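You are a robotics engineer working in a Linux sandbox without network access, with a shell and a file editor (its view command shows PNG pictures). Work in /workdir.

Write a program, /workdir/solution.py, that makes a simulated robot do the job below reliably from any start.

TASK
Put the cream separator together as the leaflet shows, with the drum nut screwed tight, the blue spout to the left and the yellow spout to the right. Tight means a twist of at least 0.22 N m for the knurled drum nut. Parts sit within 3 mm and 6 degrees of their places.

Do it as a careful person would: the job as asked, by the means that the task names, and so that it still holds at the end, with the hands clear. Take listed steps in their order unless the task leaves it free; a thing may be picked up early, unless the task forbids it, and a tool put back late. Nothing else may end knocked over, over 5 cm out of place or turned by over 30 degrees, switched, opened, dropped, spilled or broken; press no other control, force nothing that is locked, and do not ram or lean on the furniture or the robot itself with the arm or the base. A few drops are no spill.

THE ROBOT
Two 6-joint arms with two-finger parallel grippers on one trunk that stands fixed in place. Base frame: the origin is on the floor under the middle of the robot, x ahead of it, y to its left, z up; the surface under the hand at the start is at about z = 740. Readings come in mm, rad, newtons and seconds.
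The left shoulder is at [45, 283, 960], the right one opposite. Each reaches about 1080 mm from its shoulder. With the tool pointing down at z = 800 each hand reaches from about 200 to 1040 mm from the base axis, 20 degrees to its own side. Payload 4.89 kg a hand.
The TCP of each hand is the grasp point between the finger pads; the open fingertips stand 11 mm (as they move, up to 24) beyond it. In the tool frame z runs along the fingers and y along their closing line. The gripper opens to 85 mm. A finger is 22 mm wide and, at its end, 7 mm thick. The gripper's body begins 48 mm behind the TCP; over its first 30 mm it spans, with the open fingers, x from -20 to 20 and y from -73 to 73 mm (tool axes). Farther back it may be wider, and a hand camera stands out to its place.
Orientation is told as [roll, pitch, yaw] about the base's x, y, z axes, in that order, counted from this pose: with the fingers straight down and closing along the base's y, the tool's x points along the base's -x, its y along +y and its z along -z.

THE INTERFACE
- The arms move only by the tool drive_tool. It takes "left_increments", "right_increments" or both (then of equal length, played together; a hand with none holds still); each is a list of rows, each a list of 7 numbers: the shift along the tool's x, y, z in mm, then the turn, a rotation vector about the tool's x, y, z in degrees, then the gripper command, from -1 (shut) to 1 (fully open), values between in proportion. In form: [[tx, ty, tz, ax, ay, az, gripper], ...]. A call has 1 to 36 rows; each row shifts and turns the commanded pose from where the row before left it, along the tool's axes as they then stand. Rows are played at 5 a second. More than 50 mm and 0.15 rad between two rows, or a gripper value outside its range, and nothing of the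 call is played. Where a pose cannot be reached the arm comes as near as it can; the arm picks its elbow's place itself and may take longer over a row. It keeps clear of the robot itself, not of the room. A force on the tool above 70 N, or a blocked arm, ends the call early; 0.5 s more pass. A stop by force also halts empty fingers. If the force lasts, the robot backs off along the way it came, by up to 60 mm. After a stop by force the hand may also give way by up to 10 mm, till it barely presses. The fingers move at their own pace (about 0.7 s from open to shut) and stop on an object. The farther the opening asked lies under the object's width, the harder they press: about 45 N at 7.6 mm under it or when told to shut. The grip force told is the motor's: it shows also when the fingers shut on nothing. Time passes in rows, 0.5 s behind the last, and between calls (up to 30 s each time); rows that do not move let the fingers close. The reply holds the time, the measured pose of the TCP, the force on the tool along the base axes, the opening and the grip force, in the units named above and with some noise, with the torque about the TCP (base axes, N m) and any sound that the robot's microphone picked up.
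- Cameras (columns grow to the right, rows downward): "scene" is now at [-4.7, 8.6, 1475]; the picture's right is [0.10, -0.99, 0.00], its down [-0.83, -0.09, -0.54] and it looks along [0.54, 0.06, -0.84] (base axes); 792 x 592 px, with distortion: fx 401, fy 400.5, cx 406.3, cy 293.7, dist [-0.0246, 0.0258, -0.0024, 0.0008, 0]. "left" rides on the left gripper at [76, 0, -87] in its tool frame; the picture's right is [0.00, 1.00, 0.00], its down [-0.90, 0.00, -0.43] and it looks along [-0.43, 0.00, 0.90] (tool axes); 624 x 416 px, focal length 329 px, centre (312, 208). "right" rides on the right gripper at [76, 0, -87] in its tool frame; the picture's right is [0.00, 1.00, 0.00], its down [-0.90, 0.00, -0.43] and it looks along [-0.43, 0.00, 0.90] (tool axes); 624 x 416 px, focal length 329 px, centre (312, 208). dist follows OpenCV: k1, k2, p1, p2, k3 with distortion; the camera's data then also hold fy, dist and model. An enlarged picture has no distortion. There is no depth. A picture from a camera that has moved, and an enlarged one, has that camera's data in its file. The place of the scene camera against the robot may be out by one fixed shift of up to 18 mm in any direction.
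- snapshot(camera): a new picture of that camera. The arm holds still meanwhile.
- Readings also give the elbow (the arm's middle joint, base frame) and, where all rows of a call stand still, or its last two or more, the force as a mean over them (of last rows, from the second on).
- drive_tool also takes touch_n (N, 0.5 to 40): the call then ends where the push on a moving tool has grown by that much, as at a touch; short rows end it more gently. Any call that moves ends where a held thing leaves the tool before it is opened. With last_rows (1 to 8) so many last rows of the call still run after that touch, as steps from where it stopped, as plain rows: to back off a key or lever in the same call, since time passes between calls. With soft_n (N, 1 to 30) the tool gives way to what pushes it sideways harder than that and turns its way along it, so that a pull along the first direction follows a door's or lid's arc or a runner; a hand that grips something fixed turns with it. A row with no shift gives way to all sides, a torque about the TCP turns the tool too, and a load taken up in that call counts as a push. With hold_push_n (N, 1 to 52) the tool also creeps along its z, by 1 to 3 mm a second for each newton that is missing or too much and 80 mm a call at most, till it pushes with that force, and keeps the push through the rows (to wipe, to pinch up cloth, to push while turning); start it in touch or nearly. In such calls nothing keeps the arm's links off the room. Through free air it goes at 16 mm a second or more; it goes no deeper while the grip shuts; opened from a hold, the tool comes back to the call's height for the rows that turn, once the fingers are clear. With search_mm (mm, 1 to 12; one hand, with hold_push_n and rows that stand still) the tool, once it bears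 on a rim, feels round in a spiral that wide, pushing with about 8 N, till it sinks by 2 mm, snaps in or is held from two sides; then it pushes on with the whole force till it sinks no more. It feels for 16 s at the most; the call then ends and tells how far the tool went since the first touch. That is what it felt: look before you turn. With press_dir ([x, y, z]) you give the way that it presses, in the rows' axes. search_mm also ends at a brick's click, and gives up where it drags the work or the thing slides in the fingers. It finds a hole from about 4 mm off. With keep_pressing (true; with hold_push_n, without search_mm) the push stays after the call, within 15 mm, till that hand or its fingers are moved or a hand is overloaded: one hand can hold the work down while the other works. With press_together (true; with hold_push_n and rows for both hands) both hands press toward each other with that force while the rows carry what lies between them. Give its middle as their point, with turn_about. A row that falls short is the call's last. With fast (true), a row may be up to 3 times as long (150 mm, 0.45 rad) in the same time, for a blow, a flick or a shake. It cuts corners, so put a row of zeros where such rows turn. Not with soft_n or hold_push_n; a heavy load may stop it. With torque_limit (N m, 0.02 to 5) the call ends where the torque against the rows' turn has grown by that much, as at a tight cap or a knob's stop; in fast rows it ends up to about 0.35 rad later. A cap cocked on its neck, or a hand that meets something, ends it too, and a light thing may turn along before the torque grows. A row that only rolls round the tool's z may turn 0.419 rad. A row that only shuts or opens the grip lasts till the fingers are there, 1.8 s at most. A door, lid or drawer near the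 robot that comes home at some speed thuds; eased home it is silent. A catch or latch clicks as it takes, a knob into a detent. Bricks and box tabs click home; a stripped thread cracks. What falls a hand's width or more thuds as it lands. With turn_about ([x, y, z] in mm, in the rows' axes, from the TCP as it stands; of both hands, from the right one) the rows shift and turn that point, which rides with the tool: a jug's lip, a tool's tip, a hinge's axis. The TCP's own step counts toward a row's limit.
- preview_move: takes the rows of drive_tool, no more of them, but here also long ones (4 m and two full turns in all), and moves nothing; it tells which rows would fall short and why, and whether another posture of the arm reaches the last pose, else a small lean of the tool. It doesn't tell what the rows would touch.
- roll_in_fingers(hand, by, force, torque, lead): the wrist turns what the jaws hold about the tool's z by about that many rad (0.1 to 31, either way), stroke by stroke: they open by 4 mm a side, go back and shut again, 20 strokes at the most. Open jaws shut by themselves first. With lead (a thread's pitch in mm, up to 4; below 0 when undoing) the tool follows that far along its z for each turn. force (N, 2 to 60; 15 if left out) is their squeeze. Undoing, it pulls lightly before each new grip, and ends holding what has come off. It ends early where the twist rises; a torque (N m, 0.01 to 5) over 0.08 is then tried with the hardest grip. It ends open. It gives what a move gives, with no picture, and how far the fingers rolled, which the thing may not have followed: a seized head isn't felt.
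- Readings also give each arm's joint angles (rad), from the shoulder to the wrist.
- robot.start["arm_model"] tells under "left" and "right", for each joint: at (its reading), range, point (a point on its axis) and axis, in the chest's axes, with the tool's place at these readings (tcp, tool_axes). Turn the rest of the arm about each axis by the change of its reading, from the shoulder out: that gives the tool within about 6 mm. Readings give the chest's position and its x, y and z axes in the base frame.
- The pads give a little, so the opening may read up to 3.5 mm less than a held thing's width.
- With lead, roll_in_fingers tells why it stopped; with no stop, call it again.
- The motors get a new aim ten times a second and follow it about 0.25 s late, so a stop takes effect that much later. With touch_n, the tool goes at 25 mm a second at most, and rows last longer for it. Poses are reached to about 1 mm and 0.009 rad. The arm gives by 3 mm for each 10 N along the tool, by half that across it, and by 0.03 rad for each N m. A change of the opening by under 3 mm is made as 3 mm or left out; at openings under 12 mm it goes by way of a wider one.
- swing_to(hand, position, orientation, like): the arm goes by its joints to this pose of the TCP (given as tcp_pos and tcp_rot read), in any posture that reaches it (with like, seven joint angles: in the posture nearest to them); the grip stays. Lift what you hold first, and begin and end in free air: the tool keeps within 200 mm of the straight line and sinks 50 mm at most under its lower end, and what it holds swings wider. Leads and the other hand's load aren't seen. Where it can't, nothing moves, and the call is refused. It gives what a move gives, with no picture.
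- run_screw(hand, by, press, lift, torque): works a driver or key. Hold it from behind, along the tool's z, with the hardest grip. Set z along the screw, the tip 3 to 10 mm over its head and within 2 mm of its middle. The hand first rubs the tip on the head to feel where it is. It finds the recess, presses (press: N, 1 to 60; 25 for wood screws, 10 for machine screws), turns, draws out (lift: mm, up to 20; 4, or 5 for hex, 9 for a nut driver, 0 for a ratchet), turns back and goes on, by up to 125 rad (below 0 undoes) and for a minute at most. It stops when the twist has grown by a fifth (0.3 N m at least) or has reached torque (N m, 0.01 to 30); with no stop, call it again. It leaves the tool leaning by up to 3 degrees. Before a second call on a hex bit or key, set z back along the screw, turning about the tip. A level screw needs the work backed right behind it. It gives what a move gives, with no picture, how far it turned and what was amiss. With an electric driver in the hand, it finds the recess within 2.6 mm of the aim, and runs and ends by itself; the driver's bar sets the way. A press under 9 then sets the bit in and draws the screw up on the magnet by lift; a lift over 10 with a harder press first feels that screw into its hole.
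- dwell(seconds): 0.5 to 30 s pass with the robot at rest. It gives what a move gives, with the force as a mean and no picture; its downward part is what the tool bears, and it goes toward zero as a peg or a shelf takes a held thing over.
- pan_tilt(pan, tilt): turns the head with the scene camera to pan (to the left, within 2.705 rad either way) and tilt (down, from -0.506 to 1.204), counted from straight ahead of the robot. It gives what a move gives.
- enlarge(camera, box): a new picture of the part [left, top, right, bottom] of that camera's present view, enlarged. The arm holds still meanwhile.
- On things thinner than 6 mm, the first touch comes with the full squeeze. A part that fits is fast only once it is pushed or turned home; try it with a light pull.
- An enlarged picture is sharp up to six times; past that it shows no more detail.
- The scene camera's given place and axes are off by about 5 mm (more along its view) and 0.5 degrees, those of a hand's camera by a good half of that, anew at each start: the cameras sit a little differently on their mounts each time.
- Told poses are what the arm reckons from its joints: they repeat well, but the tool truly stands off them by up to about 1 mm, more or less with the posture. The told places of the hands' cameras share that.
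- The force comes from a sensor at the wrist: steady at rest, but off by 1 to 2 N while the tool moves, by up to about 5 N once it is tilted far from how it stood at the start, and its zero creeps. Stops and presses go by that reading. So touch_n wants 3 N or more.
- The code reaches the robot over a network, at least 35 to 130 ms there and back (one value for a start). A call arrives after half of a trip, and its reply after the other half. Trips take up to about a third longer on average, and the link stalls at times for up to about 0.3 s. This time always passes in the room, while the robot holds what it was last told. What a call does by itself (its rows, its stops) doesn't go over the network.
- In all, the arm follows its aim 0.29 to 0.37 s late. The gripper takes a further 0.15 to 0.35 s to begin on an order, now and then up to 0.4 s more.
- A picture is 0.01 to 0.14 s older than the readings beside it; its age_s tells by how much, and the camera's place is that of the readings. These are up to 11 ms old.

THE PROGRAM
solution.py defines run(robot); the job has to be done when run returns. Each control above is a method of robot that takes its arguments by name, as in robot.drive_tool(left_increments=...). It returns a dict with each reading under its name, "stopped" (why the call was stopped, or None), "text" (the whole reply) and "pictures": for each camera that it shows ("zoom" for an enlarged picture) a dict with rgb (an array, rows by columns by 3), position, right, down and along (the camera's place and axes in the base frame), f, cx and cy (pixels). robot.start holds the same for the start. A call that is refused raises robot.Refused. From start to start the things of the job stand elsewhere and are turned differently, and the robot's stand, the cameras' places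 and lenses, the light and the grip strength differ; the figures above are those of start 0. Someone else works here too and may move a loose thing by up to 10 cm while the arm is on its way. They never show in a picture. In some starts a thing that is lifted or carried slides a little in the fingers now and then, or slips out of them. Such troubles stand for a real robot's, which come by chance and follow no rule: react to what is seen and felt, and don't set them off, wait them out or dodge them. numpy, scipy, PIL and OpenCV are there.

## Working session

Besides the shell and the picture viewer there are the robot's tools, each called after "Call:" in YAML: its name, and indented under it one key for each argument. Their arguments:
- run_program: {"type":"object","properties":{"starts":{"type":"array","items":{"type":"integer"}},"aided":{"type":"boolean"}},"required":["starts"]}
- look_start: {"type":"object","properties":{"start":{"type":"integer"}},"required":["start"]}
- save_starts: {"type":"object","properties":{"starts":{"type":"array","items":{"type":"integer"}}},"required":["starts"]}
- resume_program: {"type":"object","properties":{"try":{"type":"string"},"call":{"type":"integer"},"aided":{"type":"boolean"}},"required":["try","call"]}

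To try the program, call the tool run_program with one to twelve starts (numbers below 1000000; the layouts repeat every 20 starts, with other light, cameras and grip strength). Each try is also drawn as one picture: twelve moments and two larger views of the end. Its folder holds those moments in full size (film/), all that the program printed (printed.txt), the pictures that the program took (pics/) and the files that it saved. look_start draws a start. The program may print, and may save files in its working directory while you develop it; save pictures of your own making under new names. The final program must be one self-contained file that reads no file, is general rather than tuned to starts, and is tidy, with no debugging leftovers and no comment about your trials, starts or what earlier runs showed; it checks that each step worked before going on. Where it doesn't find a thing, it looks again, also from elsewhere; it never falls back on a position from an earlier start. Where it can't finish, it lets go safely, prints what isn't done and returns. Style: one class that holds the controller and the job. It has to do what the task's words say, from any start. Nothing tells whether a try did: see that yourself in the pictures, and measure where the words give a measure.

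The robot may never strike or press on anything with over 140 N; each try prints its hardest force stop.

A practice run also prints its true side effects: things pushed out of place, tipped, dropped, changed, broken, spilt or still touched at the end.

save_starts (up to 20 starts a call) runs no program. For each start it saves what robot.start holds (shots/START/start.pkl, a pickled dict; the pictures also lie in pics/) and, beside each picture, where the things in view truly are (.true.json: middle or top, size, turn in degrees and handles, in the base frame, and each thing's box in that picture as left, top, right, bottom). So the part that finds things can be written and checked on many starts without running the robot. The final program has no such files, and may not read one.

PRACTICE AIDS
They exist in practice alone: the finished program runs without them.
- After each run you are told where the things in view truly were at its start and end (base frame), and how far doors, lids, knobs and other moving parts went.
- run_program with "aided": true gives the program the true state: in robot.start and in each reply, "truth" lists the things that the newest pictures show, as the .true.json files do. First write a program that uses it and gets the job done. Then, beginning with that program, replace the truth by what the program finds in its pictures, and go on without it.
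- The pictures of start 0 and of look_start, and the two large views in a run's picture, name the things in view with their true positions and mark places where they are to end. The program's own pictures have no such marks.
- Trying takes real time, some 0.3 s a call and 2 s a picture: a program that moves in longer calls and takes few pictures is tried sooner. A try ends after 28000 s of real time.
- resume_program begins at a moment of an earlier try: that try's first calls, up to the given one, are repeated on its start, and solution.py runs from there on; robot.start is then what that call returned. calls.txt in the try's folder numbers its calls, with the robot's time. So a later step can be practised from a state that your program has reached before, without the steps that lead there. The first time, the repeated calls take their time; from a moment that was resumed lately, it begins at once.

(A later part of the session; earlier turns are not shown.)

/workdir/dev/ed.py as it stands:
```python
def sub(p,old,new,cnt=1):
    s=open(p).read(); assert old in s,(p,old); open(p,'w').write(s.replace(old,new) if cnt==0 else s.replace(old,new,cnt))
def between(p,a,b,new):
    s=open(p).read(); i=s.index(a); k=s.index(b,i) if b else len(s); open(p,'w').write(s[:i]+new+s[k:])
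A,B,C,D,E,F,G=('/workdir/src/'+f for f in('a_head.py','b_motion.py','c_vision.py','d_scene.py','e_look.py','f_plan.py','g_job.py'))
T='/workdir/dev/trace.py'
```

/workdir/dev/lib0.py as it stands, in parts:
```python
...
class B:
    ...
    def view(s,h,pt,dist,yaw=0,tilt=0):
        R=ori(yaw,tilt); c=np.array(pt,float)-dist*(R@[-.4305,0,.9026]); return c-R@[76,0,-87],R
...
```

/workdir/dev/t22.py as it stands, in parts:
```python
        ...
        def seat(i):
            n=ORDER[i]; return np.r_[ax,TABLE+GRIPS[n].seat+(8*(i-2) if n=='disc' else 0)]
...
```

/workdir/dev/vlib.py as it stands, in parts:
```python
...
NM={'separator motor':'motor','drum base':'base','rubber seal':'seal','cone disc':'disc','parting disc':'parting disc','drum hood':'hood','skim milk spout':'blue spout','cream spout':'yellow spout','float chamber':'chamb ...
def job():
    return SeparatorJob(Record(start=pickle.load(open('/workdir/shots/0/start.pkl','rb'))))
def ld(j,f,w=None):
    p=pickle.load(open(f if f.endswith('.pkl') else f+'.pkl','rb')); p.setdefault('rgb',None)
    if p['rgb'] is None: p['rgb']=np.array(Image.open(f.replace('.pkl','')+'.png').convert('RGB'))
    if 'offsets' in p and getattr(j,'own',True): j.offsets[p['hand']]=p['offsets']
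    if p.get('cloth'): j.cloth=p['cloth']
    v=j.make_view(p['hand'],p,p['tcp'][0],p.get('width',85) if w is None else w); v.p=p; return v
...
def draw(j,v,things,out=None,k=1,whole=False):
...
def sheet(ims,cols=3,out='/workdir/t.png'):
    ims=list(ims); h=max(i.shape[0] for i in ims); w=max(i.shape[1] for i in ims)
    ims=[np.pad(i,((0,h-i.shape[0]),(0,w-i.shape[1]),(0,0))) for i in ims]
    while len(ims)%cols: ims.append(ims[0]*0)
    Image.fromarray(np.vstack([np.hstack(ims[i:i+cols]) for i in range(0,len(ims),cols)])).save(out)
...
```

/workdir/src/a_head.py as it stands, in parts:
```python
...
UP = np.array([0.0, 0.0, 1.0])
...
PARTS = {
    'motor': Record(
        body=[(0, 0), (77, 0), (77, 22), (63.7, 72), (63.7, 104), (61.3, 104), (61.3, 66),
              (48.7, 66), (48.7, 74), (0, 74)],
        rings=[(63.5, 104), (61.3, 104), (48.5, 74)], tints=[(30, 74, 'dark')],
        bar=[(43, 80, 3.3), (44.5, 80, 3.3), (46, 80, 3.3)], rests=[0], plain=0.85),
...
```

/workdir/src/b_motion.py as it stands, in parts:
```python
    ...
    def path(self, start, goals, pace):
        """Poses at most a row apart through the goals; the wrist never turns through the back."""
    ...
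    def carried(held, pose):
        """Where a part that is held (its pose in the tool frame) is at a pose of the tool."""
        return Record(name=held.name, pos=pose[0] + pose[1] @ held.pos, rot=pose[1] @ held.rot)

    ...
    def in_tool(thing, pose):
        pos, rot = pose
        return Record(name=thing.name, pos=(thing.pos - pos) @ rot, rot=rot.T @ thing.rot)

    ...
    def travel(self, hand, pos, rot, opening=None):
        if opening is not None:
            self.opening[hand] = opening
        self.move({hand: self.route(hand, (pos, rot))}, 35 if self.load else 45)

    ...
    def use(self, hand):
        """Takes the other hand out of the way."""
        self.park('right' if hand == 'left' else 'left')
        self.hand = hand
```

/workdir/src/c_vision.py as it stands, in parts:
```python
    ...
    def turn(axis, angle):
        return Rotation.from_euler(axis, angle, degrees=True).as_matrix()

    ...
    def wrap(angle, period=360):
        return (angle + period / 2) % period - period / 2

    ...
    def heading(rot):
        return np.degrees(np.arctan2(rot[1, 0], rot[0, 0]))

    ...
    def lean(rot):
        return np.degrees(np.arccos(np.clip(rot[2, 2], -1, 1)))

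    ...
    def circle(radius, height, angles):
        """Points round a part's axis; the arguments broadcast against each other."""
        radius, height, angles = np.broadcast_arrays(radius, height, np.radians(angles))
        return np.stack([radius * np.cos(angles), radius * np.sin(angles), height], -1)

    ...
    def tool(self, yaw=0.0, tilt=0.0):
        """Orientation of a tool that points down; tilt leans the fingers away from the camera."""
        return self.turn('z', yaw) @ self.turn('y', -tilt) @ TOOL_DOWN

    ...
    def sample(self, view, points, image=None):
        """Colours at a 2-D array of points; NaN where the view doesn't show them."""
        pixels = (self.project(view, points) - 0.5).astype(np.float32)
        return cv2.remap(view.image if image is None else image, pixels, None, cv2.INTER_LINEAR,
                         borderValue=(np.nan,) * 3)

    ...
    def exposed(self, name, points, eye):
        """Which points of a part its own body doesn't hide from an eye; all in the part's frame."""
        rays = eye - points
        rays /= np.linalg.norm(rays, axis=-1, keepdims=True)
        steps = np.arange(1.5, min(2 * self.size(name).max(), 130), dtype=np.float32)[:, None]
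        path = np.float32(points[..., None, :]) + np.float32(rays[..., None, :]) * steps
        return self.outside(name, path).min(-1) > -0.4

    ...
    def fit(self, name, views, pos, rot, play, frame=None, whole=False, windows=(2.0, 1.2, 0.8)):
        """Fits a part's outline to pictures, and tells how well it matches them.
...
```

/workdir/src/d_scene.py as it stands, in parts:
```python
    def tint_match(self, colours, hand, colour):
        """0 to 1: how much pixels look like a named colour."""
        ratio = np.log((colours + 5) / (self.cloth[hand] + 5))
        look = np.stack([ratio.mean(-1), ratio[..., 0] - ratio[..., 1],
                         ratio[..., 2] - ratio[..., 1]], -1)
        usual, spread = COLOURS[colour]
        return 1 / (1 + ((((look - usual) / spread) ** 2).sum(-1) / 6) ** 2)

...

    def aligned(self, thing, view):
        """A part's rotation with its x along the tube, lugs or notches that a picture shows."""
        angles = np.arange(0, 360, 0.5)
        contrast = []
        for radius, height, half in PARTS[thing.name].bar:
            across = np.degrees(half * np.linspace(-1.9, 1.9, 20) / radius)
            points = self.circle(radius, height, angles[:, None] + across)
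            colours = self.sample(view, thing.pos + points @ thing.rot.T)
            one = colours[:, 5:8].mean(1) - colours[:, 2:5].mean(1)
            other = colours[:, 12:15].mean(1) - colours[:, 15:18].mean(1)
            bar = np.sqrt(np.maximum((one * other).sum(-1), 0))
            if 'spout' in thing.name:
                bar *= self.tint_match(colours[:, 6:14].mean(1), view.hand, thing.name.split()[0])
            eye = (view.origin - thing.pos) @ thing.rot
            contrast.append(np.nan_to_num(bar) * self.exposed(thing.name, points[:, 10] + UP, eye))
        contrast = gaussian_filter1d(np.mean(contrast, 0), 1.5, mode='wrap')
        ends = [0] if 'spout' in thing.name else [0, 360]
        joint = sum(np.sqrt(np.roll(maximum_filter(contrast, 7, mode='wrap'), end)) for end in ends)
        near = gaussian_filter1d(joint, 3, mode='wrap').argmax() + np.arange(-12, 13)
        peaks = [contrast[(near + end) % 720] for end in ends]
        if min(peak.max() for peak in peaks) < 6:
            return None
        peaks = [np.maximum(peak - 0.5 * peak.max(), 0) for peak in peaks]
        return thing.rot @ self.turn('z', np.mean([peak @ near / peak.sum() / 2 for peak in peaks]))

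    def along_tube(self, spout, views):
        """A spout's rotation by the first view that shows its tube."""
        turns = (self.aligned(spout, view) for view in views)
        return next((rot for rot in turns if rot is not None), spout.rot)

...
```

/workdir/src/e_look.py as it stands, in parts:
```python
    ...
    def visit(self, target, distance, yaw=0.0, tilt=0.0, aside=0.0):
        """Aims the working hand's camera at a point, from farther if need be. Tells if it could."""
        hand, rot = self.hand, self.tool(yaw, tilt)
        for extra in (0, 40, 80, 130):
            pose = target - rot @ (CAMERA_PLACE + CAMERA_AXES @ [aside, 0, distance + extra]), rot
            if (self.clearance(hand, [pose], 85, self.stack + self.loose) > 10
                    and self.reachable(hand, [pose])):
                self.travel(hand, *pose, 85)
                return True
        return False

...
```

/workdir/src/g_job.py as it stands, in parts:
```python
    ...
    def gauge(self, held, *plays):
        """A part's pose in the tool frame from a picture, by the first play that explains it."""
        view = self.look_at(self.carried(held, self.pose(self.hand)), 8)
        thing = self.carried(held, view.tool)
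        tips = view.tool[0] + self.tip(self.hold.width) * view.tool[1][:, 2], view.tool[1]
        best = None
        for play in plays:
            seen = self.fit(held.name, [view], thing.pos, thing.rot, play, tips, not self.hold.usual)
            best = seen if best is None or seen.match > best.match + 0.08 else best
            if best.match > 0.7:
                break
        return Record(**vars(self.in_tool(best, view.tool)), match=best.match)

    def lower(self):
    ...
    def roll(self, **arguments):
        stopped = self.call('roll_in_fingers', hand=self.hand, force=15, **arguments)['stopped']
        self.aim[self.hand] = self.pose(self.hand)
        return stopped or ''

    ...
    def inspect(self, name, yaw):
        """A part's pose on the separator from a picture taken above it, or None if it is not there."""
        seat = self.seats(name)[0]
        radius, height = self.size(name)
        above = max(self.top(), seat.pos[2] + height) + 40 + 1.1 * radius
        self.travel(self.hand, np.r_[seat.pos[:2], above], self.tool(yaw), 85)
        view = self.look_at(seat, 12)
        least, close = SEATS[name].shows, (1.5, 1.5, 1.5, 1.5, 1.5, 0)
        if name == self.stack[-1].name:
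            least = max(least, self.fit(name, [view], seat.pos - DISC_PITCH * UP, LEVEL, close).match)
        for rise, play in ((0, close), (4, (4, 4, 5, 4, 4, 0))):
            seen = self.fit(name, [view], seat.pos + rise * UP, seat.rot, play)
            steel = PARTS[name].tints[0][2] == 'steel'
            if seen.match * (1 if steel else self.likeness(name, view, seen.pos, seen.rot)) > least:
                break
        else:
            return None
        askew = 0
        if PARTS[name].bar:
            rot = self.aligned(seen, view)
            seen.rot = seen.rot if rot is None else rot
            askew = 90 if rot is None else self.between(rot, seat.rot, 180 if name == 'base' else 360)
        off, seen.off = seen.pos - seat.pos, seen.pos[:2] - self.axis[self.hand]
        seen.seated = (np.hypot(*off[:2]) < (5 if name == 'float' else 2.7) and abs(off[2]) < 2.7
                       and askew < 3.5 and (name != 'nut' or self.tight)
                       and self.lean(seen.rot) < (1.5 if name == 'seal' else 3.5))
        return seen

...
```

```bash
cd /workdir && cut -c1-230 runs/024_start3/log.txt; tail -25 runs/024_start3/calls.txt | cut -c1-200
```

```text
[37s c29]   calibrate [<views>, [505.4 104.6 740. ]] -> [[ 1.7  2.3 -4.9  0.9 -9.  -5.5], [504.8 102.  740. ], 0.14]  
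[63s c45]   calibrate [<views>, [505.4 104.6 740. ]] -> [[-1.  -2.5  1.7  2.6 -4.  -0. ], [504.9 101.2 740. ], 0.11]  
[63s c45]   find_motor [0] -> <views> <motor [504.8 101.6 740. ] h-178.6 l0.0 m1.31>| true-est [-0.8  0.4  0. ] yaw-179.0 tilt0{'left': array([504.9, 102.1]), 'right': array([505. , 101.3])} cpu6.2
[63s c45]   take_stock  -> None seal(296,182)1.40 yell(321,-241)1.36 disc(547,-109)1.35 disc(449,-276)1.35 blue(313,411)1.35 disc(456,-75)1.35 disc(590,-29)1.34 disc(461,-171)1.33 disc(584,-225)1.33 cham(579,285)1.31 floa(449,281)
[85s c47]   feel free at [504.6 101.9 830. ] vs goal [-0.2  0.3 -0.1] F[0.4, 0.4, -0.1] w73.3
[100s c56]   measure_motor [-90.00] -> None <motor [505.4 102.2 740. ] h-91.3 l0.0 m1.31>| true-est [-0.4  0.8  0. ] yaw-91.0 tilt0{'left': array([505.4, 103. ]), 'right': array([505.4, 102.2])} 
[100s c56]   face_motor  -> None <motor [505.4 102.2 740. ] h-91.3 l0.0 m1.31>| true-est [-0.4  0.8  0. ] yaw-91.0 tilt0{'left': array([505.4, 103. ]), 'right': array([505.4, 102.2])} 
[100s c56] ===== install base
[100s c57]   plan_seating [<base [337.9 -61.2 740. ] h0.0 l0.0 m1.22>] -> <way yaw-0 lean0 hold t0 w24 usual out0> right 
[103s c59]   locate  -> <base [337.9 -59.9 740.1] h39.5 l0.0 m1.21> | true-est [ 0.1  0.9 -0.6] yaw39.0 tilt0 v022_locate_base 
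[108s c61]   feel free at [337.6 -60.1 848. ] vs goal [-0.3 -0.2 -0.3] F[0.3, 0.4, 0.3] w46.0
[108s c62]   gauge m1.05 d_in_tool [ 0.2 -0.1  0.8] [0. 0. 0.] | true-est [0.3 1.1 0.2] yaw39.0 tilt0 v023_gauge_base
[110s c63]   grip [right, 0] -> 23.90  
[116s c66]   gauge m0.90 d_in_tool [0.3 0.1 2.4] [-0.  0. -0.] | true-est [0.1 0.1 0.8] yaw85.0 tilt1 v024_gauge_base
[120s c68]   feel touch at [505.1 102.  932.5] vs goal [-0.3 -0.2 15.3] F[0.1, -0.1, -1.9] w23.5
[121s c70]   gauge m1.03 d_in_tool [ 0.  -0.  -0.1] [ 0.  0. -0.] | true-est [-0.3  0.2  0.2] yaw85.0 tilt0 v025_gauge_base
[125s c72]   feel touch at [505.6 102.  932.7] vs goal [ 0.2 -0.3 15.5] F[0.5, 0.6, -1.8] w23.5
[127s c74]   gauge m1.02 d_in_tool [-0.  0.  0.] [ 0.  0. -0.] | true-est [-0.6  0.5  0.7] yaw85.0 tilt0 v026_gauge_base
[131s c76]   feel touch at [505.8 102.7 932.3] vs goal [ 0.4  0.5 15.1] F[0.2, 0.7, -1.5] w23.5
[132s c77] install RAISED RuntimeError('the base does not go onto its seat')
[132s c77] ===== recover base
[139s c79]   feel touch at [310.1 -49.3 849.4] vs goal [0.  0.6 5.1] F[0.0, 0.3, -2.3] w23.5
[140s c80]   grip [right, 42] -> 42.00  
[142s c81]   set_down  -> None  
[155s c94]   take_stock  -> None seal(295,183)1.40 disc(449,-275)1.37 disc(546,-108)1.35 disc(461,-170)1.35 disc(584,-225)1.34 disc(590,-29)1.34 yell(322,-241)1.33 disc(457,-75)1.33 blue(313,410)1.33 cham(579,284)1.29 floa(449,282
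[170s c96] measure_motor RAISED RuntimeError('the right arm fell short')
[170s c96] ===== recover 
[172s c97] survey RAISED RuntimeError('the left arm fell short')
[172s c97] ===== recover 
[175s c99] survey RAISED RuntimeError('the left arm fell short')
[175s c99] ===== recover 
[176s c100] survey RAISED RuntimeError('the right arm fell short')
[182s c102] end
78 136.0 s drive_tool
79 139.0 s drive_tool
80 140.4 s drive_tool
81 142.5 s drive_tool
82 144.3 s drive_tool
83 146.9 s drive_tool
84 147.1 s snapshot
85 147.3 s snapshot
86 149.7 s drive_tool
87 149.8 s snapshot
88 150.1 s snapshot
89 152.6 s drive_tool
90 152.8 s snapshot
91 153.1 s snapshot
92 155.4 s drive_tool
93 155.6 s snapshot
94 155.8 s snapshot
95 167.1 s preview_move
96 170.5 s drive_tool
97 171.8 s drive_tool
98 173.0 s drive_tool
99 175.2 s drive_tool
100 176.4 s drive_tool
101 178.4 s drive_tool
102 181.5 s drive_tool
```

```bash
cd /workdir && cut -c1-210 runs/024_start1/log.txt | grep -v '  grip' | sed -n 1,110p
```

```text
[35s c29]   calibrate [<views>, [474.6 105.3 740. ]] -> [[ 3.  -0.8  3.1  0.3 -8.5 -4.5], [470.8 100.2 740. ], 0.14]  
[59s c45]   calibrate [<views>, [474.6 105.3 740. ]] -> [[ 1.   0.6 -5.2  2.  -2.9 -5.2], [470.  100.4 740. ], 0.13]  
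[59s c45]   find_motor [0] -> <views> <motor [470.4 100.3 740. ] h-89.8 l0.0 m1.22>| true-est [-0.4 -0.3  0. ] yaw-90.0 tilt0{'left': array([470.8, 100.4]), 'right': array([470. , 100.6])} cpu6.4
[59s c45]   take_stock  -> None seal(274,164)1.40 disc(591,-80)1.34 disc(612,145)1.34 disc(453,-164)1.34 disc(471,-66)1.34 disc(583,-221)1.33 disc(603,51)1.33 yell(306,-275)1.33 blue(420,442)1.33 cham(501,292)1
[59s c45]   face_motor  -> None <motor [470.4 100.3 740. ] h-89.8 l0.0 m1.22>| true-est [-0.4 -0.3  0. ] yaw-90.0 tilt0{'left': array([470.8, 100.4]), 'right': array([470. , 100.6])} 
[59s c45] ===== install base
[59s c46]   plan_seating [<base [319.5 -71.9 740. ] h0.0 l0.0 m1.18>] -> <way yaw-0 lean0 hold t0 w24 usual out0> right 
[77s c48]   locate  -> <base [317.9 -70.5 740.3] h28.3 l0.0 m1.14> | true-est [ 0.1 -0.5 -0.8] yaw28.0 tilt0 v019_locate_base 
[82s c50]   feel free at [317.8 -70.5 848.1] vs goal [-0.1 -0.  -0.3] F[0.1, 0.0, -0.2] w46.0
[82s c51]   gauge m1.11 d_in_tool [-0.1 -0.   0.7] [ 0. -0.  0.] | true-est [ 0.  -0.5 -0.1] yaw28.0 tilt0 v020_gauge_base
[89s c55]   gauge m1.00 d_in_tool [-0.   0.4  0.7] [-0.  0.  0.] | true-est [0.5 0.1 0.7] yaw90.0 tilt0 v021_gauge_base
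[94s c57]   feel touch at [470.2 100.5 922.2] vs goal [0.1 0.1 6.7] F[0.3, 0.1, -1.9] w24.0
[99s c61]   inspect [base, 45.00] -> <base [470.5 100.8 814.5] h-89.3 l0.2 m1.11> | true-est [-0.3  0.2 -1. ] yaw90.0 tilt0 v022_inspect_base 
[99s c61] ===== install seal
[104s c63]   plan_seating [<seal [274.2 164.5 756. ] h0.0 l0.0 m1.40>] -> <way yaw45 lean45 hold t-45 w5.5 usual out0> left 
[109s c65]   locate  -> <seal [274.5 164.4 755.8] h0.0 l0.0 m0.93> | true-est [-0.5  0.6  0.2] yaw-94.0 tilt0 v023_locate_seal 
[113s c67]   feel free at [306.8 145.7 781.7] vs goal [ 0.4 -0.2  0.2] F[-2.3, -1.4, 0.5] w17.2
[113s c68]   gauge m0.92 d_in_tool [0.2 0.4 0.3] [-0. -0. -0.] | true-est [0.1 0.6 0.3] yaw-94.0 tilt0 v024_gauge_seal
[120s c72]   gauge m0.93 d_in_tool [ 0.9 -0.1  0.2] [-0.5  1.7 -0.8] | true-est [ 0.4  0.7 -0.3] yaw-123.0 tilt0 v025_gauge_seal
[128s c74]   feel touch at [489.9  69.7 851.8] vs goal [ 0.5  0.7 10.6] F[-1.3, -1.5, 1.3] w5.6
[134s c78]   inspect [seal, 14.95] -> <seal [471.3 100.5 823. ] h0.0 l0.3 m0.72> | true-est [-0.3  0.4 -1. ] yaw-123.0 tilt0 v026_inspect_seal 
[134s c78] ===== install disc
[134s c79]   plan_seating [<disc [603.2  50.5 740. ] h0.0 l0.0 m1.33>] -> <way yaw-0 lean0 hold t0 w30.5 usual out0> left 
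[138s c81]   locate  -> <disc [603.9  50.  740.1] h0.0 l0.0 m0.96> | true-est [-0.9 -0.  -0.6] yaw124.0 tilt0 v027_locate_disc 
[142s c83]   feel free at [604.   49.7 784.1] vs goal [ 0.1 -0.3 -0.1] F[-0.3, -0.5, 0.1] w48.4
[142s c84]   gauge m1.02 d_in_tool [0.2 0.6 0.5] [-0. -0.  0.] | true-est [-0.7 -0.6 -0.1] yaw124.0 tilt0 v028_gauge_disc
[150s c88]   gauge m1.01 d_in_tool [0.3 0.2 0.7] [0. 0. 0.] | true-est [-0.7 -0.4  0.8] yaw124.0 tilt0 v029_gauge_disc
[157s c90]   feel touch at [471.3 100.5 885.5] vs goal [-0.3  0.4  7.5] F[-0.1, 0.2, 0.8] w30.8
[162s c94]   inspect [disc, 0.51] -> <disc [471.3 100.4 826.6] h0.0 l0.4 m0.74> | true-est [-1.2  0.5 -0.1] yaw126.0 tilt0 v030_inspect_disc 
[162s c94] ===== install disc
[162s c95]   plan_seating [<disc [612.4 145.2 740. ] h0.0 l0.0 m1.34>] -> <way yaw-0 lean0 hold t0 w30.5 usual out0> left 
[165s c97]   locate  -> <disc [612.2 145.8 740.1] h0.0 l0.0 m0.96> | true-est [-1.2  0.2 -0.6] yaw12.0 tilt0 v031_locate_disc 
[169s c99]   feel free at [612.  145.6 783.8] vs goal [-0.2 -0.2 -0.4] F[0.6, -0.2, 0.0] w48.0
[169s c100]   gauge m0.99 d_in_tool [0.3 0.3 0.6] [-0.  0.  0.] | true-est [-1.  -0.1 -0. ] yaw12.0 tilt0 v032_gauge_disc
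[176s c104]   gauge m1.00 d_in_tool [0.4 0.4 0.8] [-0.  0.  0.] | true-est [-0.1 -0.5  0.7] yaw13.0 tilt0 v033_gauge_disc
[183s c106]   feel touch at [471.7  99.8 885.3] vs goal [ 0.4 -0.6  7.3] F[-0.4, -0.1, 0.2] w30.0
[188s c110]   inspect [disc, -0.00] -> <disc [471.6  99.8 835.2] h0.0 l0.5 m0.68> | true-est [-1.5  0.2 -0.7] yaw15.0 tilt0 v034_inspect_disc 
[188s c110] ===== install disc
[192s c112]   plan_seating [<disc [471.2 -66.5 740. ] h0.0 l0.0 m1.34>] -> <way yaw-0 lean0 hold t0 w30.5 usual out0> right 
[196s c114]   locate  -> <disc [471.  -66.8 740. ] h0.0 l0.0 m0.95> | true-est [-0.  -0.2 -0.5] yaw-161.0 tilt0 v035_locate_disc 
[200s c116]   feel free at [471.1 -66.4 784.3] vs goal [0.1 0.4 0.2] F[-0.3, 0.3, -0.2] w48.4
[200s c117]   gauge m0.98 d_in_tool [0.1 0.2 0.3] [-0.  0. -0.] | true-est [ 0.1 -0.4 -0.1] yaw-161.0 tilt0 v036_gauge_disc
[206s c120]    STOP stopped in row 9 (right hand): the held thing left the tool; the commanded pose is now the measured one
[206s c120] install RAISED RuntimeError('stopped in row 9 (right hand): the held thing left the tool; the commanded pose is now the measured one')
[206s c120] ===== recover disc
[221s c135]   take_stock  -> None disc(584,-220)1.34 blue(420,441)1.34 disc(592,-80)1.33 disc(455,-166)1.32 yell(307,-275)1.32 disc(475,-19)1.30 cham(500,292)1.30 floa(389,220)1.27 nut(341,51)1.21 part(584,-371
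[233s c137]   inspect [disc, -0.01] -> <disc [470.5 100.1 835. ] h0.0 l0.4 m0.65> | true-est [-0.4 -0.1 -0.5] yaw15.0 tilt0 v045_inspect_disc 
[233s c137] ===== install disc
[236s c139]   plan_seating [<disc [474.6 -18.8 740. ] h0.0 l0.0 m1.30>] -> <way yaw60 lean0 hold t0 w30.5 usual out0> right 
[240s c141]   locate  -> <disc [474.4 -18.3 740. ] h0.0 l0.0 m0.90> | true-est [-0.4 -0.7 -0.5] yaw-144.0 tilt0 v046_locate_disc 
[244s c143]   feel free at [473.8 -19.1 784. ] vs goal [-0.6 -0.8 -0.2] F[-0.6, 0.5, -0.4] w48.4
[244s c144]   gauge m0.96 d_in_tool [0.4 0.4 0.7] [-0. -0. -0.] | true-est [ 0.1 -0.6  0.2] yaw-144.0 tilt0 v047_gauge_disc
[251s c148]   gauge m0.91 d_in_tool [0.4 0.2 0.9] [ 0. -0. -0.] | true-est [ 0.1 -0.7  0.5] yaw-174.0 tilt0 v048_gauge_disc
[258s c150]   feel touch at [469.9  99.9 886.9] vs goal [ 0.  -0.3  6.5] F[-0.4, 0.5, 0.5] w30.8
[263s c154]   inspect [disc, 29.80] -> <disc [470.5 100.  843.2] h-0.0 l0.4 m0.65> | true-est [-0.4 -0.  -0.7] yaw-174.0 tilt0 v049_inspect_disc 
[263s c154] ===== install disc
[263s c155]   plan_seating [<disc [591.6 -80.3 740. ] h0.0 l0.0 m1.33>] -> <way yaw-0 lean0 hold t0 w30.5 usual out0> right 
[267s c157]   locate  -> <disc [591.4 -80.  739.8] h0.0 l0.0 m0.99> | true-est [-0.4 -0.  -0.3] yaw178.0 tilt0 v050_locate_disc 
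[271s c159]   feel free at [591.2 -79.7 784.3] vs goal [-0.2  0.3  0.4] F[-0.9, 0.1, -0.3] w48.4
[271s c160]   gauge m0.98 d_in_tool [0.1 0.4 0.2] [0. 0. 0.] | true-est [-0.3 -0.4 -0.1] yaw178.0 tilt0 v051_gauge_disc
[279s c164]   gauge m0.99 d_in_tool [0.1 0.1 0.3] [ 0. -0. -0.] | true-est [-0.4 -0.8  0.8] yaw178.0 tilt0 v052_gauge_disc
[286s c166]   feel touch at [470.  100.9 894.9] vs goal [-0.2  0.5  6.6] F[0.1, -0.3, 0.1] w30.8
[291s c170]   inspect [disc, -0.11] -> <disc [470.4 100.9 851.3] h0.0 l0.3 m0.61> | true-est [-0.3  0.1 -0.8] yaw178.0 tilt0 v053_inspect_disc 
[291s c170] ===== install disc
[291s c171]   plan_seating [<disc [ 454.5 -165.7  740. ] h0.0 l0.0 m1.32>] -> <way yaw-0 lean0 hold t0 w30.5 usual out0> right 
[296s c173]   locate  -> <disc [ 453.2 -164.8  740.3] h0.0 l0.0 m0.99> | true-est [-0.2 -0.2 -0.8] yaw-75.0 tilt0 v054_locate_disc 
[299s c175]   feel free at [ 452.9 -164.4  784.1] vs goal [-0.3  0.4 -0.3] F[-0.5, 0.4, 0.1] w48.4
[299s c176]   gauge m1.00 d_in_tool [0.3 0.6 0.7] [0. 0. 0.] | true-est [ 0.1 -0.8 -0. ] yaw-75.0 tilt0 v055_gauge_disc
[306s c179]     ['heard: thud']
[306s c179]    STOP stopped in row 11 (right hand): the held thing left the tool; the commanded pose is now the measured one
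[306s c179] install RAISED RuntimeError('stopped in row 11 (right hand): the held thing left the tool; the commanded pose is now the measured one')
[306s c179] ===== recover disc
[320s c194]   take_stock  -> None disc(582,-220)1.36 yell(306,-275)1.35 blue(421,441)1.33 cham(500,292)1.30 disc(467,-10)1.28 floa(389,220)1.26 bowl(725,329)1.21 nut(343,49)1.19 part(582,-371)1.14 hood(438,-355
[333s c196]   inspect [disc, -0.00] -> <disc [470.3 100.8 851. ] h0.0 l0.3 m0.63> | true-est [-0.2  0.1 -0.5] yaw178.0 tilt0 v064_inspect_disc 
[333s c196] ===== install disc
[336s c198]   plan_seating [<disc [466.9  -9.9 740. ] h0.0 l0.0 m1.28>] -> <way yaw75 lean0 hold t0 w30.5 usual out0> right 
[340s c200]   locate  -> <disc [466.6  -8.3 740. ] h0.0 l0.0 m0.90> | true-est [ 0.4  0.3 -0.5] yaw-75.0 tilt0 v065_locate_disc 
[344s c202]   feel free at [467.   -8.8 784. ] vs goal [ 0.4 -0.5 -0.2] F[-0.4, 0.3, 0.3] w48.4
[344s c203]   gauge m0.95 d_in_tool [-0.3  0.2  0.8] [ 0. -0.  0.] | true-est [ 0.5 -0.1  0.2] yaw-75.0 tilt0 v066_gauge_disc
[351s c207]   gauge m0.93 d_in_tool [-0.3  0.2  1. ] [ 0. -0.  0.] | true-est [-0.4 -0.1  0.7] yaw-104.0 tilt0 v067_gauge_disc
[358s c209]   feel touch at [469.3  99.9 902.9] vs goal [-0.7 -0.1  6.4] F[-0.2, 0.2, 0.8] w30.8
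[363s c213]   inspect [disc, 44.80] -> <disc [469.8 100.4 858.8] h-0.0 l0.3 m0.67> | true-est [ 0.3 -0.4 -0.3] yaw-105.0 tilt0 v068_inspect_disc 
[363s c213] ===== install disc
[363s c214]   plan_seating [<disc [ 582.4 -219.9  740. ] h0.0 l0.0 m1.36>] -> <way yaw-0 lean0 hold t0 w30.5 usual out0> right 
[368s c216]   locate  -> <disc [ 583.  -219.9  740.1] h0.0 l0.0 m0.97> | true-est [-0.  -0.1 -0.6] yaw-7.0 tilt0 v069_locate_disc 
[372s c218]   feel free at [ 582.9 -220.   784.6] vs goal [-0.1 -0.1  0.3] F[-0.1, 0.4, 0.0] w48.0
[372s c219]   gauge m0.98 d_in_tool [0.2 0.  0.5] [-0. -0.  0.] | true-est [ 0.2 -0.2 -0.1] yaw-7.0 tilt0 v070_gauge_disc
[380s c223]   gauge m0.96 d_in_tool [0.1 0.2 0.8] [ 0. -0. -0.] | true-est [-0.6 -0.7  0.9] yaw-7.0 tilt0 v071_gauge_disc
[386s c225]   feel touch at [470.5 100.4 911. ] vs goal [ 0.2 -0.1  6.2] F[-0.5, -0.4, 1.1] w30.8
[391s c229]   inspect [disc, -0.29] -> <disc [470.6 100.4 866.9] h0.0 l0.2 m0.65> | true-est [-0.5 -0.4 -0.4] yaw-7.0 tilt0 v072_inspect_disc 
[391s c229] ===== install parting disc
[391s c230]   plan_seating [<parting disc [ 582.4 -371.4  740. ] h0.0 l0.0 m1.14>] -> <way yaw-0 lean0 hold t0 w30.5 usual out0> right 
[396s c232]   locate  -> <parting disc [ 582.9 -372.   740. ] h0.0 l0.0 m0.93> | true-est [ 0.1  0.  -0. ] yaw113.0 tilt0 v073_locate_parting-disc 
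[400s c234]   feel free at [ 583.5 -372.1  786.1] vs goal [ 0.6 -0.1 -0.1] F[-0.4, 0.5, 0.1] w48.4
[400s c235]   gauge m0.94 d_in_tool [-0.2  0.1  0.5] [-0. -0. -0.] | true-est [-0.1 -0.1  0.4] yaw113.0 tilt0 v074_gauge_parting-disc
[410s c239]   gauge m0.90 d_in_tool [-0.1  0.3  0.7] [ 0.  0. -0.] | true-est [-0.3 -0.7  0.7] yaw108.0 tilt0 v075_gauge_parting-disc
[416s c241]   feel touch at [471.1 100.8 920.9] vs goal [0.3 0.3 6.1] F[-0.7, 0.6, 1.1] w30.4
[420s c245]   inspect [parting disc, -0.00] -> <parting disc [470.7 100.8 874.8] h0.0 l0.2 m0.58> | true-est [-0.7 -0.8  0.2] yaw108.0 tilt0 v076_inspect_parting-disc 
[420s c245] ===== install hood
[420s c246]   plan_seating [<hood [ 438.2 -354.6  740. ] h0.0 l0.0 m1.12>] -> <way yaw-0 lean0 hold t0 w34 usual out0> right 
[426s c248]   locate  -> <hood [ 438.2 -355.6  740. ] h0.0 l0.0 m0.94> | true-est [-0.2 -0.4  0. ] yaw-91.0 tilt0 v077_locate_hood 
[430s c250]   feel free at [ 438.4 -356.1  846.3] vs goal [ 0.2 -0.5  0.5] F[0.1, 0.2, -0.1] w52.4
[430s c251]   gauge m1.21 d_in_tool [0.1 0.1 0.5] [ 0.  0. -0.] | true-est [-0.1 -0.5  0.5] yaw-91.0 tilt0 v078_gauge_hood
[439s c255]   gauge m1.24 d_in_tool [0.1 0.1 0.4] [ 0. -0.  0.] | true-est [-0.2  0.2  1.4] yaw-91.0 tilt0 v079_gauge_hood
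[447s c257]   feel touch at [470.6 100.9 934.2] vs goal [0.  0.5 6.5] F[0.2, 1.0, 0.7] w34.0
[451s c261]   inspect [hood, -0.00] -> <hood [470.1 101.1 828.1] h-0.0 l0.2 m1.03> | true-est [-0.3 -0.2 -0.1] yaw-91.0 tilt0 v080_inspect_hood 
[451s c261] ===== install nut
[451s c262]   plan_seating [<nut [342.8  49.  740. ] h0.0 l0.0 m1.19>] -> <way yaw-0 lean0 hold t0 w37.4 usual out0> right 
[455s c264]   locate  -> <nut [341.5  49.4 739.9] h0.0 l0.0 m0.96>  v081_locate_nut 
[459s c266]   feel free at [341.   49.8 764.8] vs goal [-0.5  0.4 -0.1] F[-0.2, 0.7, -0.1] w54.4
```

View /workdir/runs/024_start3/film.png

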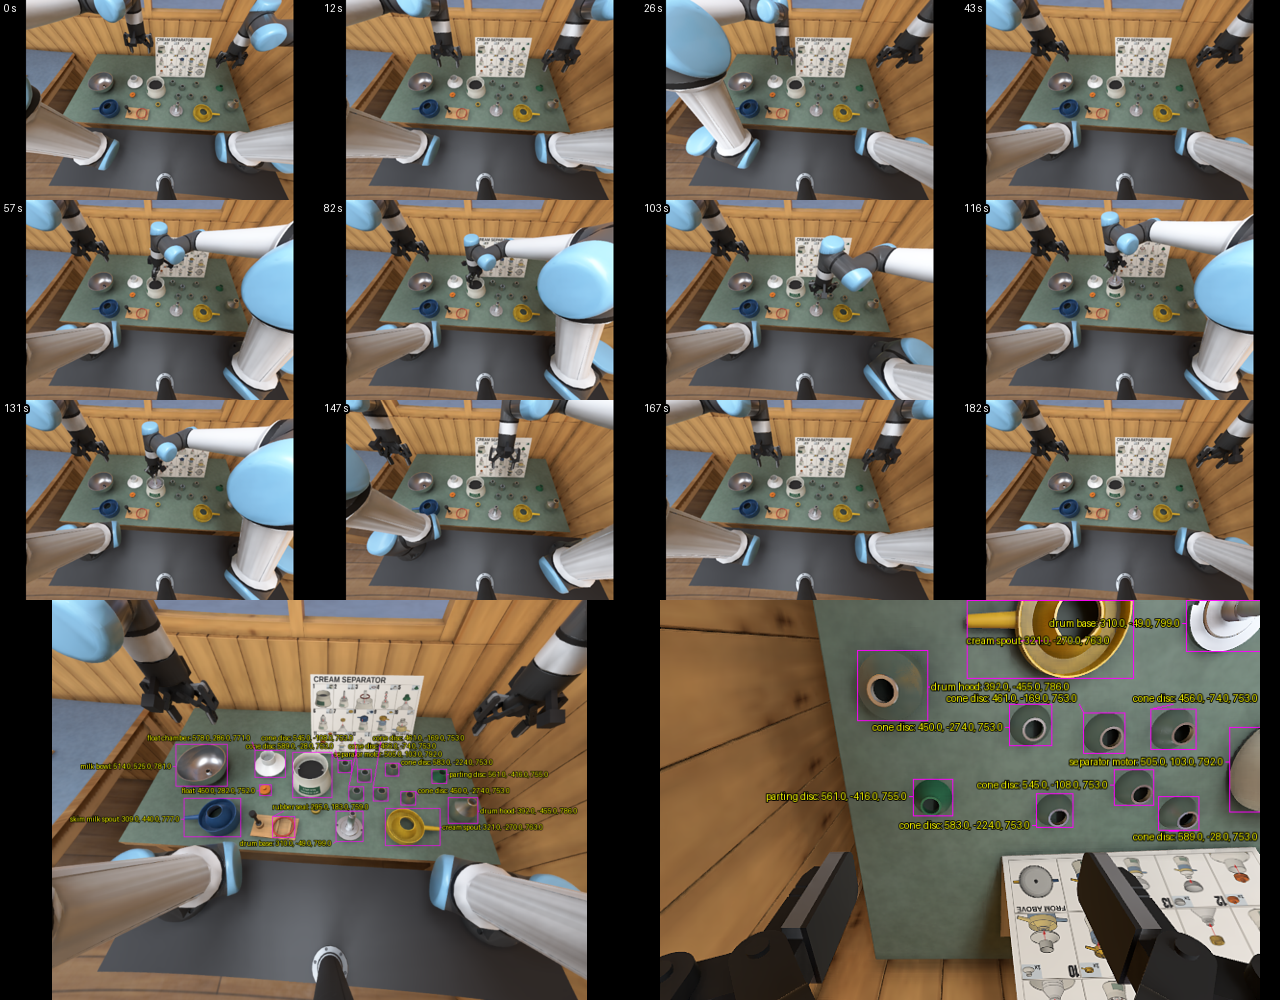

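View /workdir/runs/024_start3/v024_gauge_base.png

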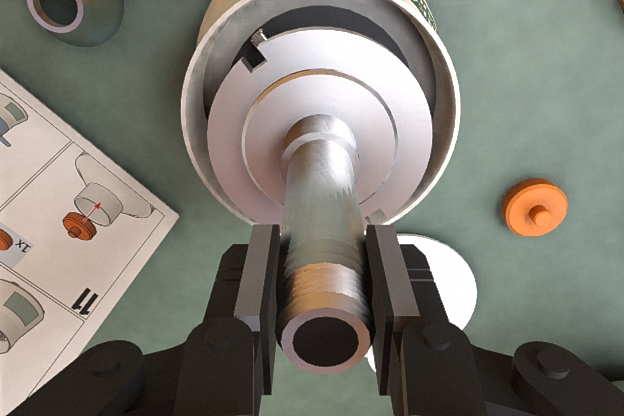

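```bash
cd /workdir && python3 - <<'E'
import sys; sys.path.insert(0,'dev')
from ed import *
between(D,"    def aligned(self","    def along_tube",'''    def aligned(self, thing, view, span=180):
        """A part's rotation with its x along the tube, lugs or notches that a picture shows.

        span: how far that may be from the present x. Within a small span, one notch is enough.
        """
        angles = np.arange(0, 360, 0.5)
        eye, contrast = (view.origin - thing.pos) @ thing.rot, []
        for radius, height, half in PARTS[thing.name].bar:
            across = np.degrees(half * np.linspace(-1.9, 1.9, 20) / radius)
            points = self.circle(radius, height, angles[:, None] + across)
            colours = self.sample(view, thing.pos + points @ thing.rot.T)
            one = colours[:, 5:8].mean(1) - colours[:, 2:5].mean(1)
            other = colours[:, 12:15].mean(1) - colours[:, 15:18].mean(1)
            bar = np.sqrt(np.maximum((one * other).sum(-1), 0))
            if 'spout' in thing.name:
                bar *= self.tint_match(colours[:, 6:14].mean(1), view.hand, thing.name.split()[0])
            contrast.append(np.nan_to_num(bar) * self.exposed(thing.name, points[:, 10] + UP, eye))
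        contrast = gaussian_filter1d(np.mean(contrast, 0), 1.5, mode='wrap')
        ends = [0] if 'spout' in thing.name else [0, 360]
        joint = sum(np.sqrt(np.roll(maximum_filter(contrast, 7, mode='wrap'), end)) for end in ends)
        joint = gaussian_filter1d(joint, 3, mode='wrap') * (abs(self.wrap(angles)) <= span)
        near = joint.argmax() + np.arange(-12, 13)
        peaks = [contrast[(near + end) % 720] for end in ends]
        if span < 90:
            peaks = [max(peaks, key=max)]
        if min(map(max, peaks)) < 6:
            return None
        peaks = [np.maximum(peak - 0.5 * peak.max(), 0) for peak in peaks]
        return thing.rot @ self.turn('z', np.mean([peak @ near / peak.sum() / 2 for peak in peaks]))

''')
sub(G,'''                break
        return Record(**vars(self.in_tool(best, view.tool)), match=best.match)''','''                break
        if PARTS[held.name].bar and self.hold.usual:
            rot = self.aligned(best, view, 15)
            best.rot = best.rot if rot is None else rot
        return Record(**vars(self.in_tool(best, view.tool)), match=best.match)''')
sub(E,'''        hand, rot = self.hand, self.tool(yaw, tilt)
        for extra''','''        hand, rot = self.hand, self.tool(yaw, tilt)
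        self.use(hand)
        for extra''')
sub(G,'''        self.travel(self.hand, np.r_[seat.pos[:2], above], self.tool(yaw), 85)''','''        self.use(self.hand)
        self.travel(self.hand, np.r_[seat.pos[:2], above], self.tool(yaw), 85)''')
E
cat > dev/t28.py <<'E'
exec(open('/workdir/dev/vlib.py').read())
# in-hand heading check on all gauge pictures of parts with bars
for f in sorted(glob.glob('/workdir/runs/0[12][0-9]_*/v*gauge_*.pkl')):
    if not any(k in f for k in('base','spout')): continue
    j=job(); v=ld(j,f); p=v.p
    if not p.get('load'): continue
    held=Record(**p['load']); th=j.carried(held,v.tool)
    seen=j.fit(held.name,[v],th.pos,th.rot,(1.5,1,1.5,2.5,2.5,2) if 'spout' in f else (1,.6,1,0,0,0),(v.tool[0]+20*v.tool[1][:,2],v.tool[1]))
    r=j.aligned(seen,v,15)
    t=[t for t in p['truth'] or [] if NM.get(t['name'])==held.name]
    print(f[14:-4],'m%.2f'%seen.match,'fit %.1f'%j.heading(seen.rot),'aligned',None if r is None else round(j.heading(r),1),'true',t and t[0]['yaw'])
E
python3 dev/t28.py
```

```text
014_start0/v018_gauge_base m0.96 fit 89.2 aligned 90.0 true -90.0
015_start0/v018_gauge_base m0.78 fit 90.4 aligned 90.5 true -90.0
017_start0/v051_gauge_blue-spout m1.02 fit 90.4 aligned None true 91.0
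017_start0/v054_gauge_yellow-spout m0.15 fit -90.9 aligned None true -87.0
018_start0/v019_gauge_base m0.94 fit 89.8 aligned 89.6 true -90.0
018_start0/v063_gauge_blue-spout m1.02 fit 90.3 aligned None true 90.0
018_start0/v067_gauge_yellow-spout m1.01 fit -89.3 aligned None true -89.0
018_start2/v022_gauge_base m0.94 fit 89.2 aligned 88.8 true -91.0
018_start2/v066_gauge_blue-spout m0.94 fit 89.5 aligned None true 90.0
018_start2/v070_gauge_yellow-spout m0.95 fit -90.0 aligned None true -90.0
018_start7/v022_gauge_base m0.85 fit 89.7 aligned 88.4 true -90.0
018_start7/v066_gauge_blue-spout m0.55 fit 90.2 aligned None true 90.0
018_start7/v070_gauge_yellow-spout m1.04 fit -90.2 aligned None true -90.0
019_start1/v019_gauge_base m0.94 fit 89.9 aligned 90.4 true 90.0
019_start1/v066_gauge_blue-spout m1.00 fit 89.8 aligned None true 90.0
019_start1/v070_gauge_yellow-spout m1.04 fit -89.8 aligned None true -90.0
019_start3/v022_gauge_base m0.94 fit 89.4 aligned 89.6 true 89.0
019_start3/v066_gauge_blue-spout m1.00 fit 89.7 aligned None true 90.0
019_start3/v070_gauge_yellow-spout m1.04 fit -89.5 aligned None true -89.0
019_start5/v019_gauge_base m1.10 fit 89.7 aligned 89.3 true -90.0
019_start5/v067_gauge_blue-spout m0.70 fit 89.2 aligned None true 90.0
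019_start5/v071_gauge_yellow-spout m1.06 fit -90.1 aligned None true -90.0
019_start6/v019_gauge_base m0.97 fit 89.9 aligned 89.8 true 90.0
019_start6/v064_gauge_blue-spout m0.84 fit 89.9 aligned 89.0 true 89.0
019_start6/v068_gauge_yellow-spout m1.03 fit -89.1 aligned None true -89.0
019_start8/v025_gauge_base m0.83 fit 90.9 aligned 91.1 true 91.0
024_start1/v021_gauge_base m1.00 fit 90.0 aligned 90.4 true 90.0
024_start1/v087_gauge_blue-spout m0.51 fit 90.1 aligned None true 93.0
024_start1/v091_gauge_yellow-spout m1.02 fit -90.1 aligned None true -90.0
024_start3/v024_gauge_base m0.90 fit 88.8 aligned 85.6 true 85.0
024_start3/v025_gauge_base m1.03 fit 88.7 aligned 85.4 true 85.0
024_start3/v026_gauge_base m1.02 fit 88.7 aligned 85.4 true 85.0
```

```bash
cd /workdir && grep -n -A7 'install blue' runs/024_start1/log.txt | cut -c1-220; grep -n 'inspect .blue' runs/024_start1/log.txt | cut -c1-220; cat > dev/t29.py <<'E'
exec(open('/workdir/dev/vlib.py').read())
ims=[]
for f in sys.argv[1:]:
    j=job(); v=ld(j,'/workdir/runs/'+f); p=v.p
    held=Record(**p['load']); th=j.carried(held,v.tool)
    tips=(v.tool[0]+20*v.tool[1][:,2],v.tool[1])
    for play in ((1.5,1,1.5,2.5,2.5,2),(3.5,1,4.5,3.5,6.5,2)):
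        seen=j.fit(held.name,[v],th.pos,th.rot,play,tips)
        print(f,'m%.2f'%seen.match,seen.pos,j.heading(seen.rot),j.lean(seen.rot))
    print([t for t in p['truth'] or [] if NM.get(t['name'])==held.name])
    ims.append(draw(j,v,[seen]))
sheet(ims,2)
E
python3 dev/t29.py 024_start1/v087_gauge_blue-spout 018_start7/v066_gauge_blue-spout 019_start5/v067_gauge_blue-spout 018_start7/v022_gauge_base | cut -c1-250
```

```text
145:[586s c280] ===== install blue spout
146-[590s c282]   plan_seating [<blue spout [420.6 440.8 740. ] h93.5 l0.0 m1.33>] -> <way yaw-0 lean0 hold t0 w4 usual out0> left 
147-[593s c284]   locate  -> <blue spout [419.9 440.2 739.9] h92.9 l0.0 m1.06> | true-est [-0.4  0.8  0.1] yaw93.0 tilt0 v085_locate_blue-spout 
148-[598s c286]   feel free at [420.5 378.1 803. ] vs goal [ 0.6  0.4 -0.3] F[0.6, -0.2, -0.1] w17.6
149-[598s c287]   gauge m1.01 d_in_tool [-0.   0.7  1. ] [-0.  0.  0.] | true-est [-0.5  0.1  1. ] yaw93.0 tilt0 v086_gauge_blue-spout
150-[600s c288]   grip [left, 0] -> 4.40  
151-[606s c291]   gauge m0.72 d_in_tool [-3.7 -0.8  5.8] [ 1.5 -3.1  0.4] | true-est [-3.1 -1.8 -3.4] yaw93.0 tilt5 v087_gauge_blue-spout
152-[614s c293]   feel touch at [469.5  37.7 904.5] vs goal [0.8 0.8 6.2] F[0.0, 0.2, 0.6] w4.0
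154:[621s c297]   inspect [blue spout, 0] -> <blue spout [471.5  99.7 838.5] h93.4 l0.2 m0.89> | true-est [-0.7  0.2 -0.4] yaw93.0 tilt0 v088_inspect_blue-spout 
024_start1/v087_gauge_blue-spout m0.51 [474.04  99.37 948.77] 90.12883126467256 2.5108322933517258
024_start1/v087_gauge_blue-spout m0.73 [476.03  99.57 944.34] 89.73024622969086 3.4598236615191778
[{'name': 'skim milk spout', 'centre': [471.0, 128.0, 977.0], 'size': [186.0, 128.0, 74.0], 'yaw': 93.0, 'tilt': 5, 'foot_top_z': [932.0, 1022.0]}]
018_start7/v066_gauge_blue-spout m0.55 [457.84  76.34 949.34] 90.21969560373236 2.0787334909207917
018_start7/v066_gauge_blue-spout m0.82 [459.1   75.04 944.55] 89.93679010084215 3.1516943868522955
[{'name': 'skim milk spout', 'centre': [457.0, 104.0, 979.0], 'size': [186.0, 128.0, 74.0], 'yaw': 90.0, 'tilt': 4, 'foot_top_z': [935.0, 1023.0]}]
019_start5/v067_gauge_blue-spout m0.70 [522.63 150.28 948.26] 89.20685932339187 3.5047792142577956
019_start5/v067_gauge_blue-spout m1.04 [519.76 146.08 944.21] 89.50721955781525 3.80381954544195
[{'name': 'skim milk spout', 'centre': [520.0, 178.0, 980.0], 'size': [186.0, 128.0, 74.0], 'yaw': 90.0, 'tilt': 4, 'foot_top_z': [937.0, 1024.0]}]
018_start7/v022_gauge_base m0.93 [457.23  75.46 858.55] 89.68439675742704 0.6382061603005307
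018_start7/v022_gauge_base m0.92 [457.23  75.45 858.5 ] 89.68442508419565 0.6140548481703393
[{'name': 'drum base', 'centre': [457.0, 75.0, 919.0], 'size': [94.0, 94.0, 119.0], 'yaw': -90.0, 'tilt': 1, 'foot_top_z': [859.0, 979.0]}]
```

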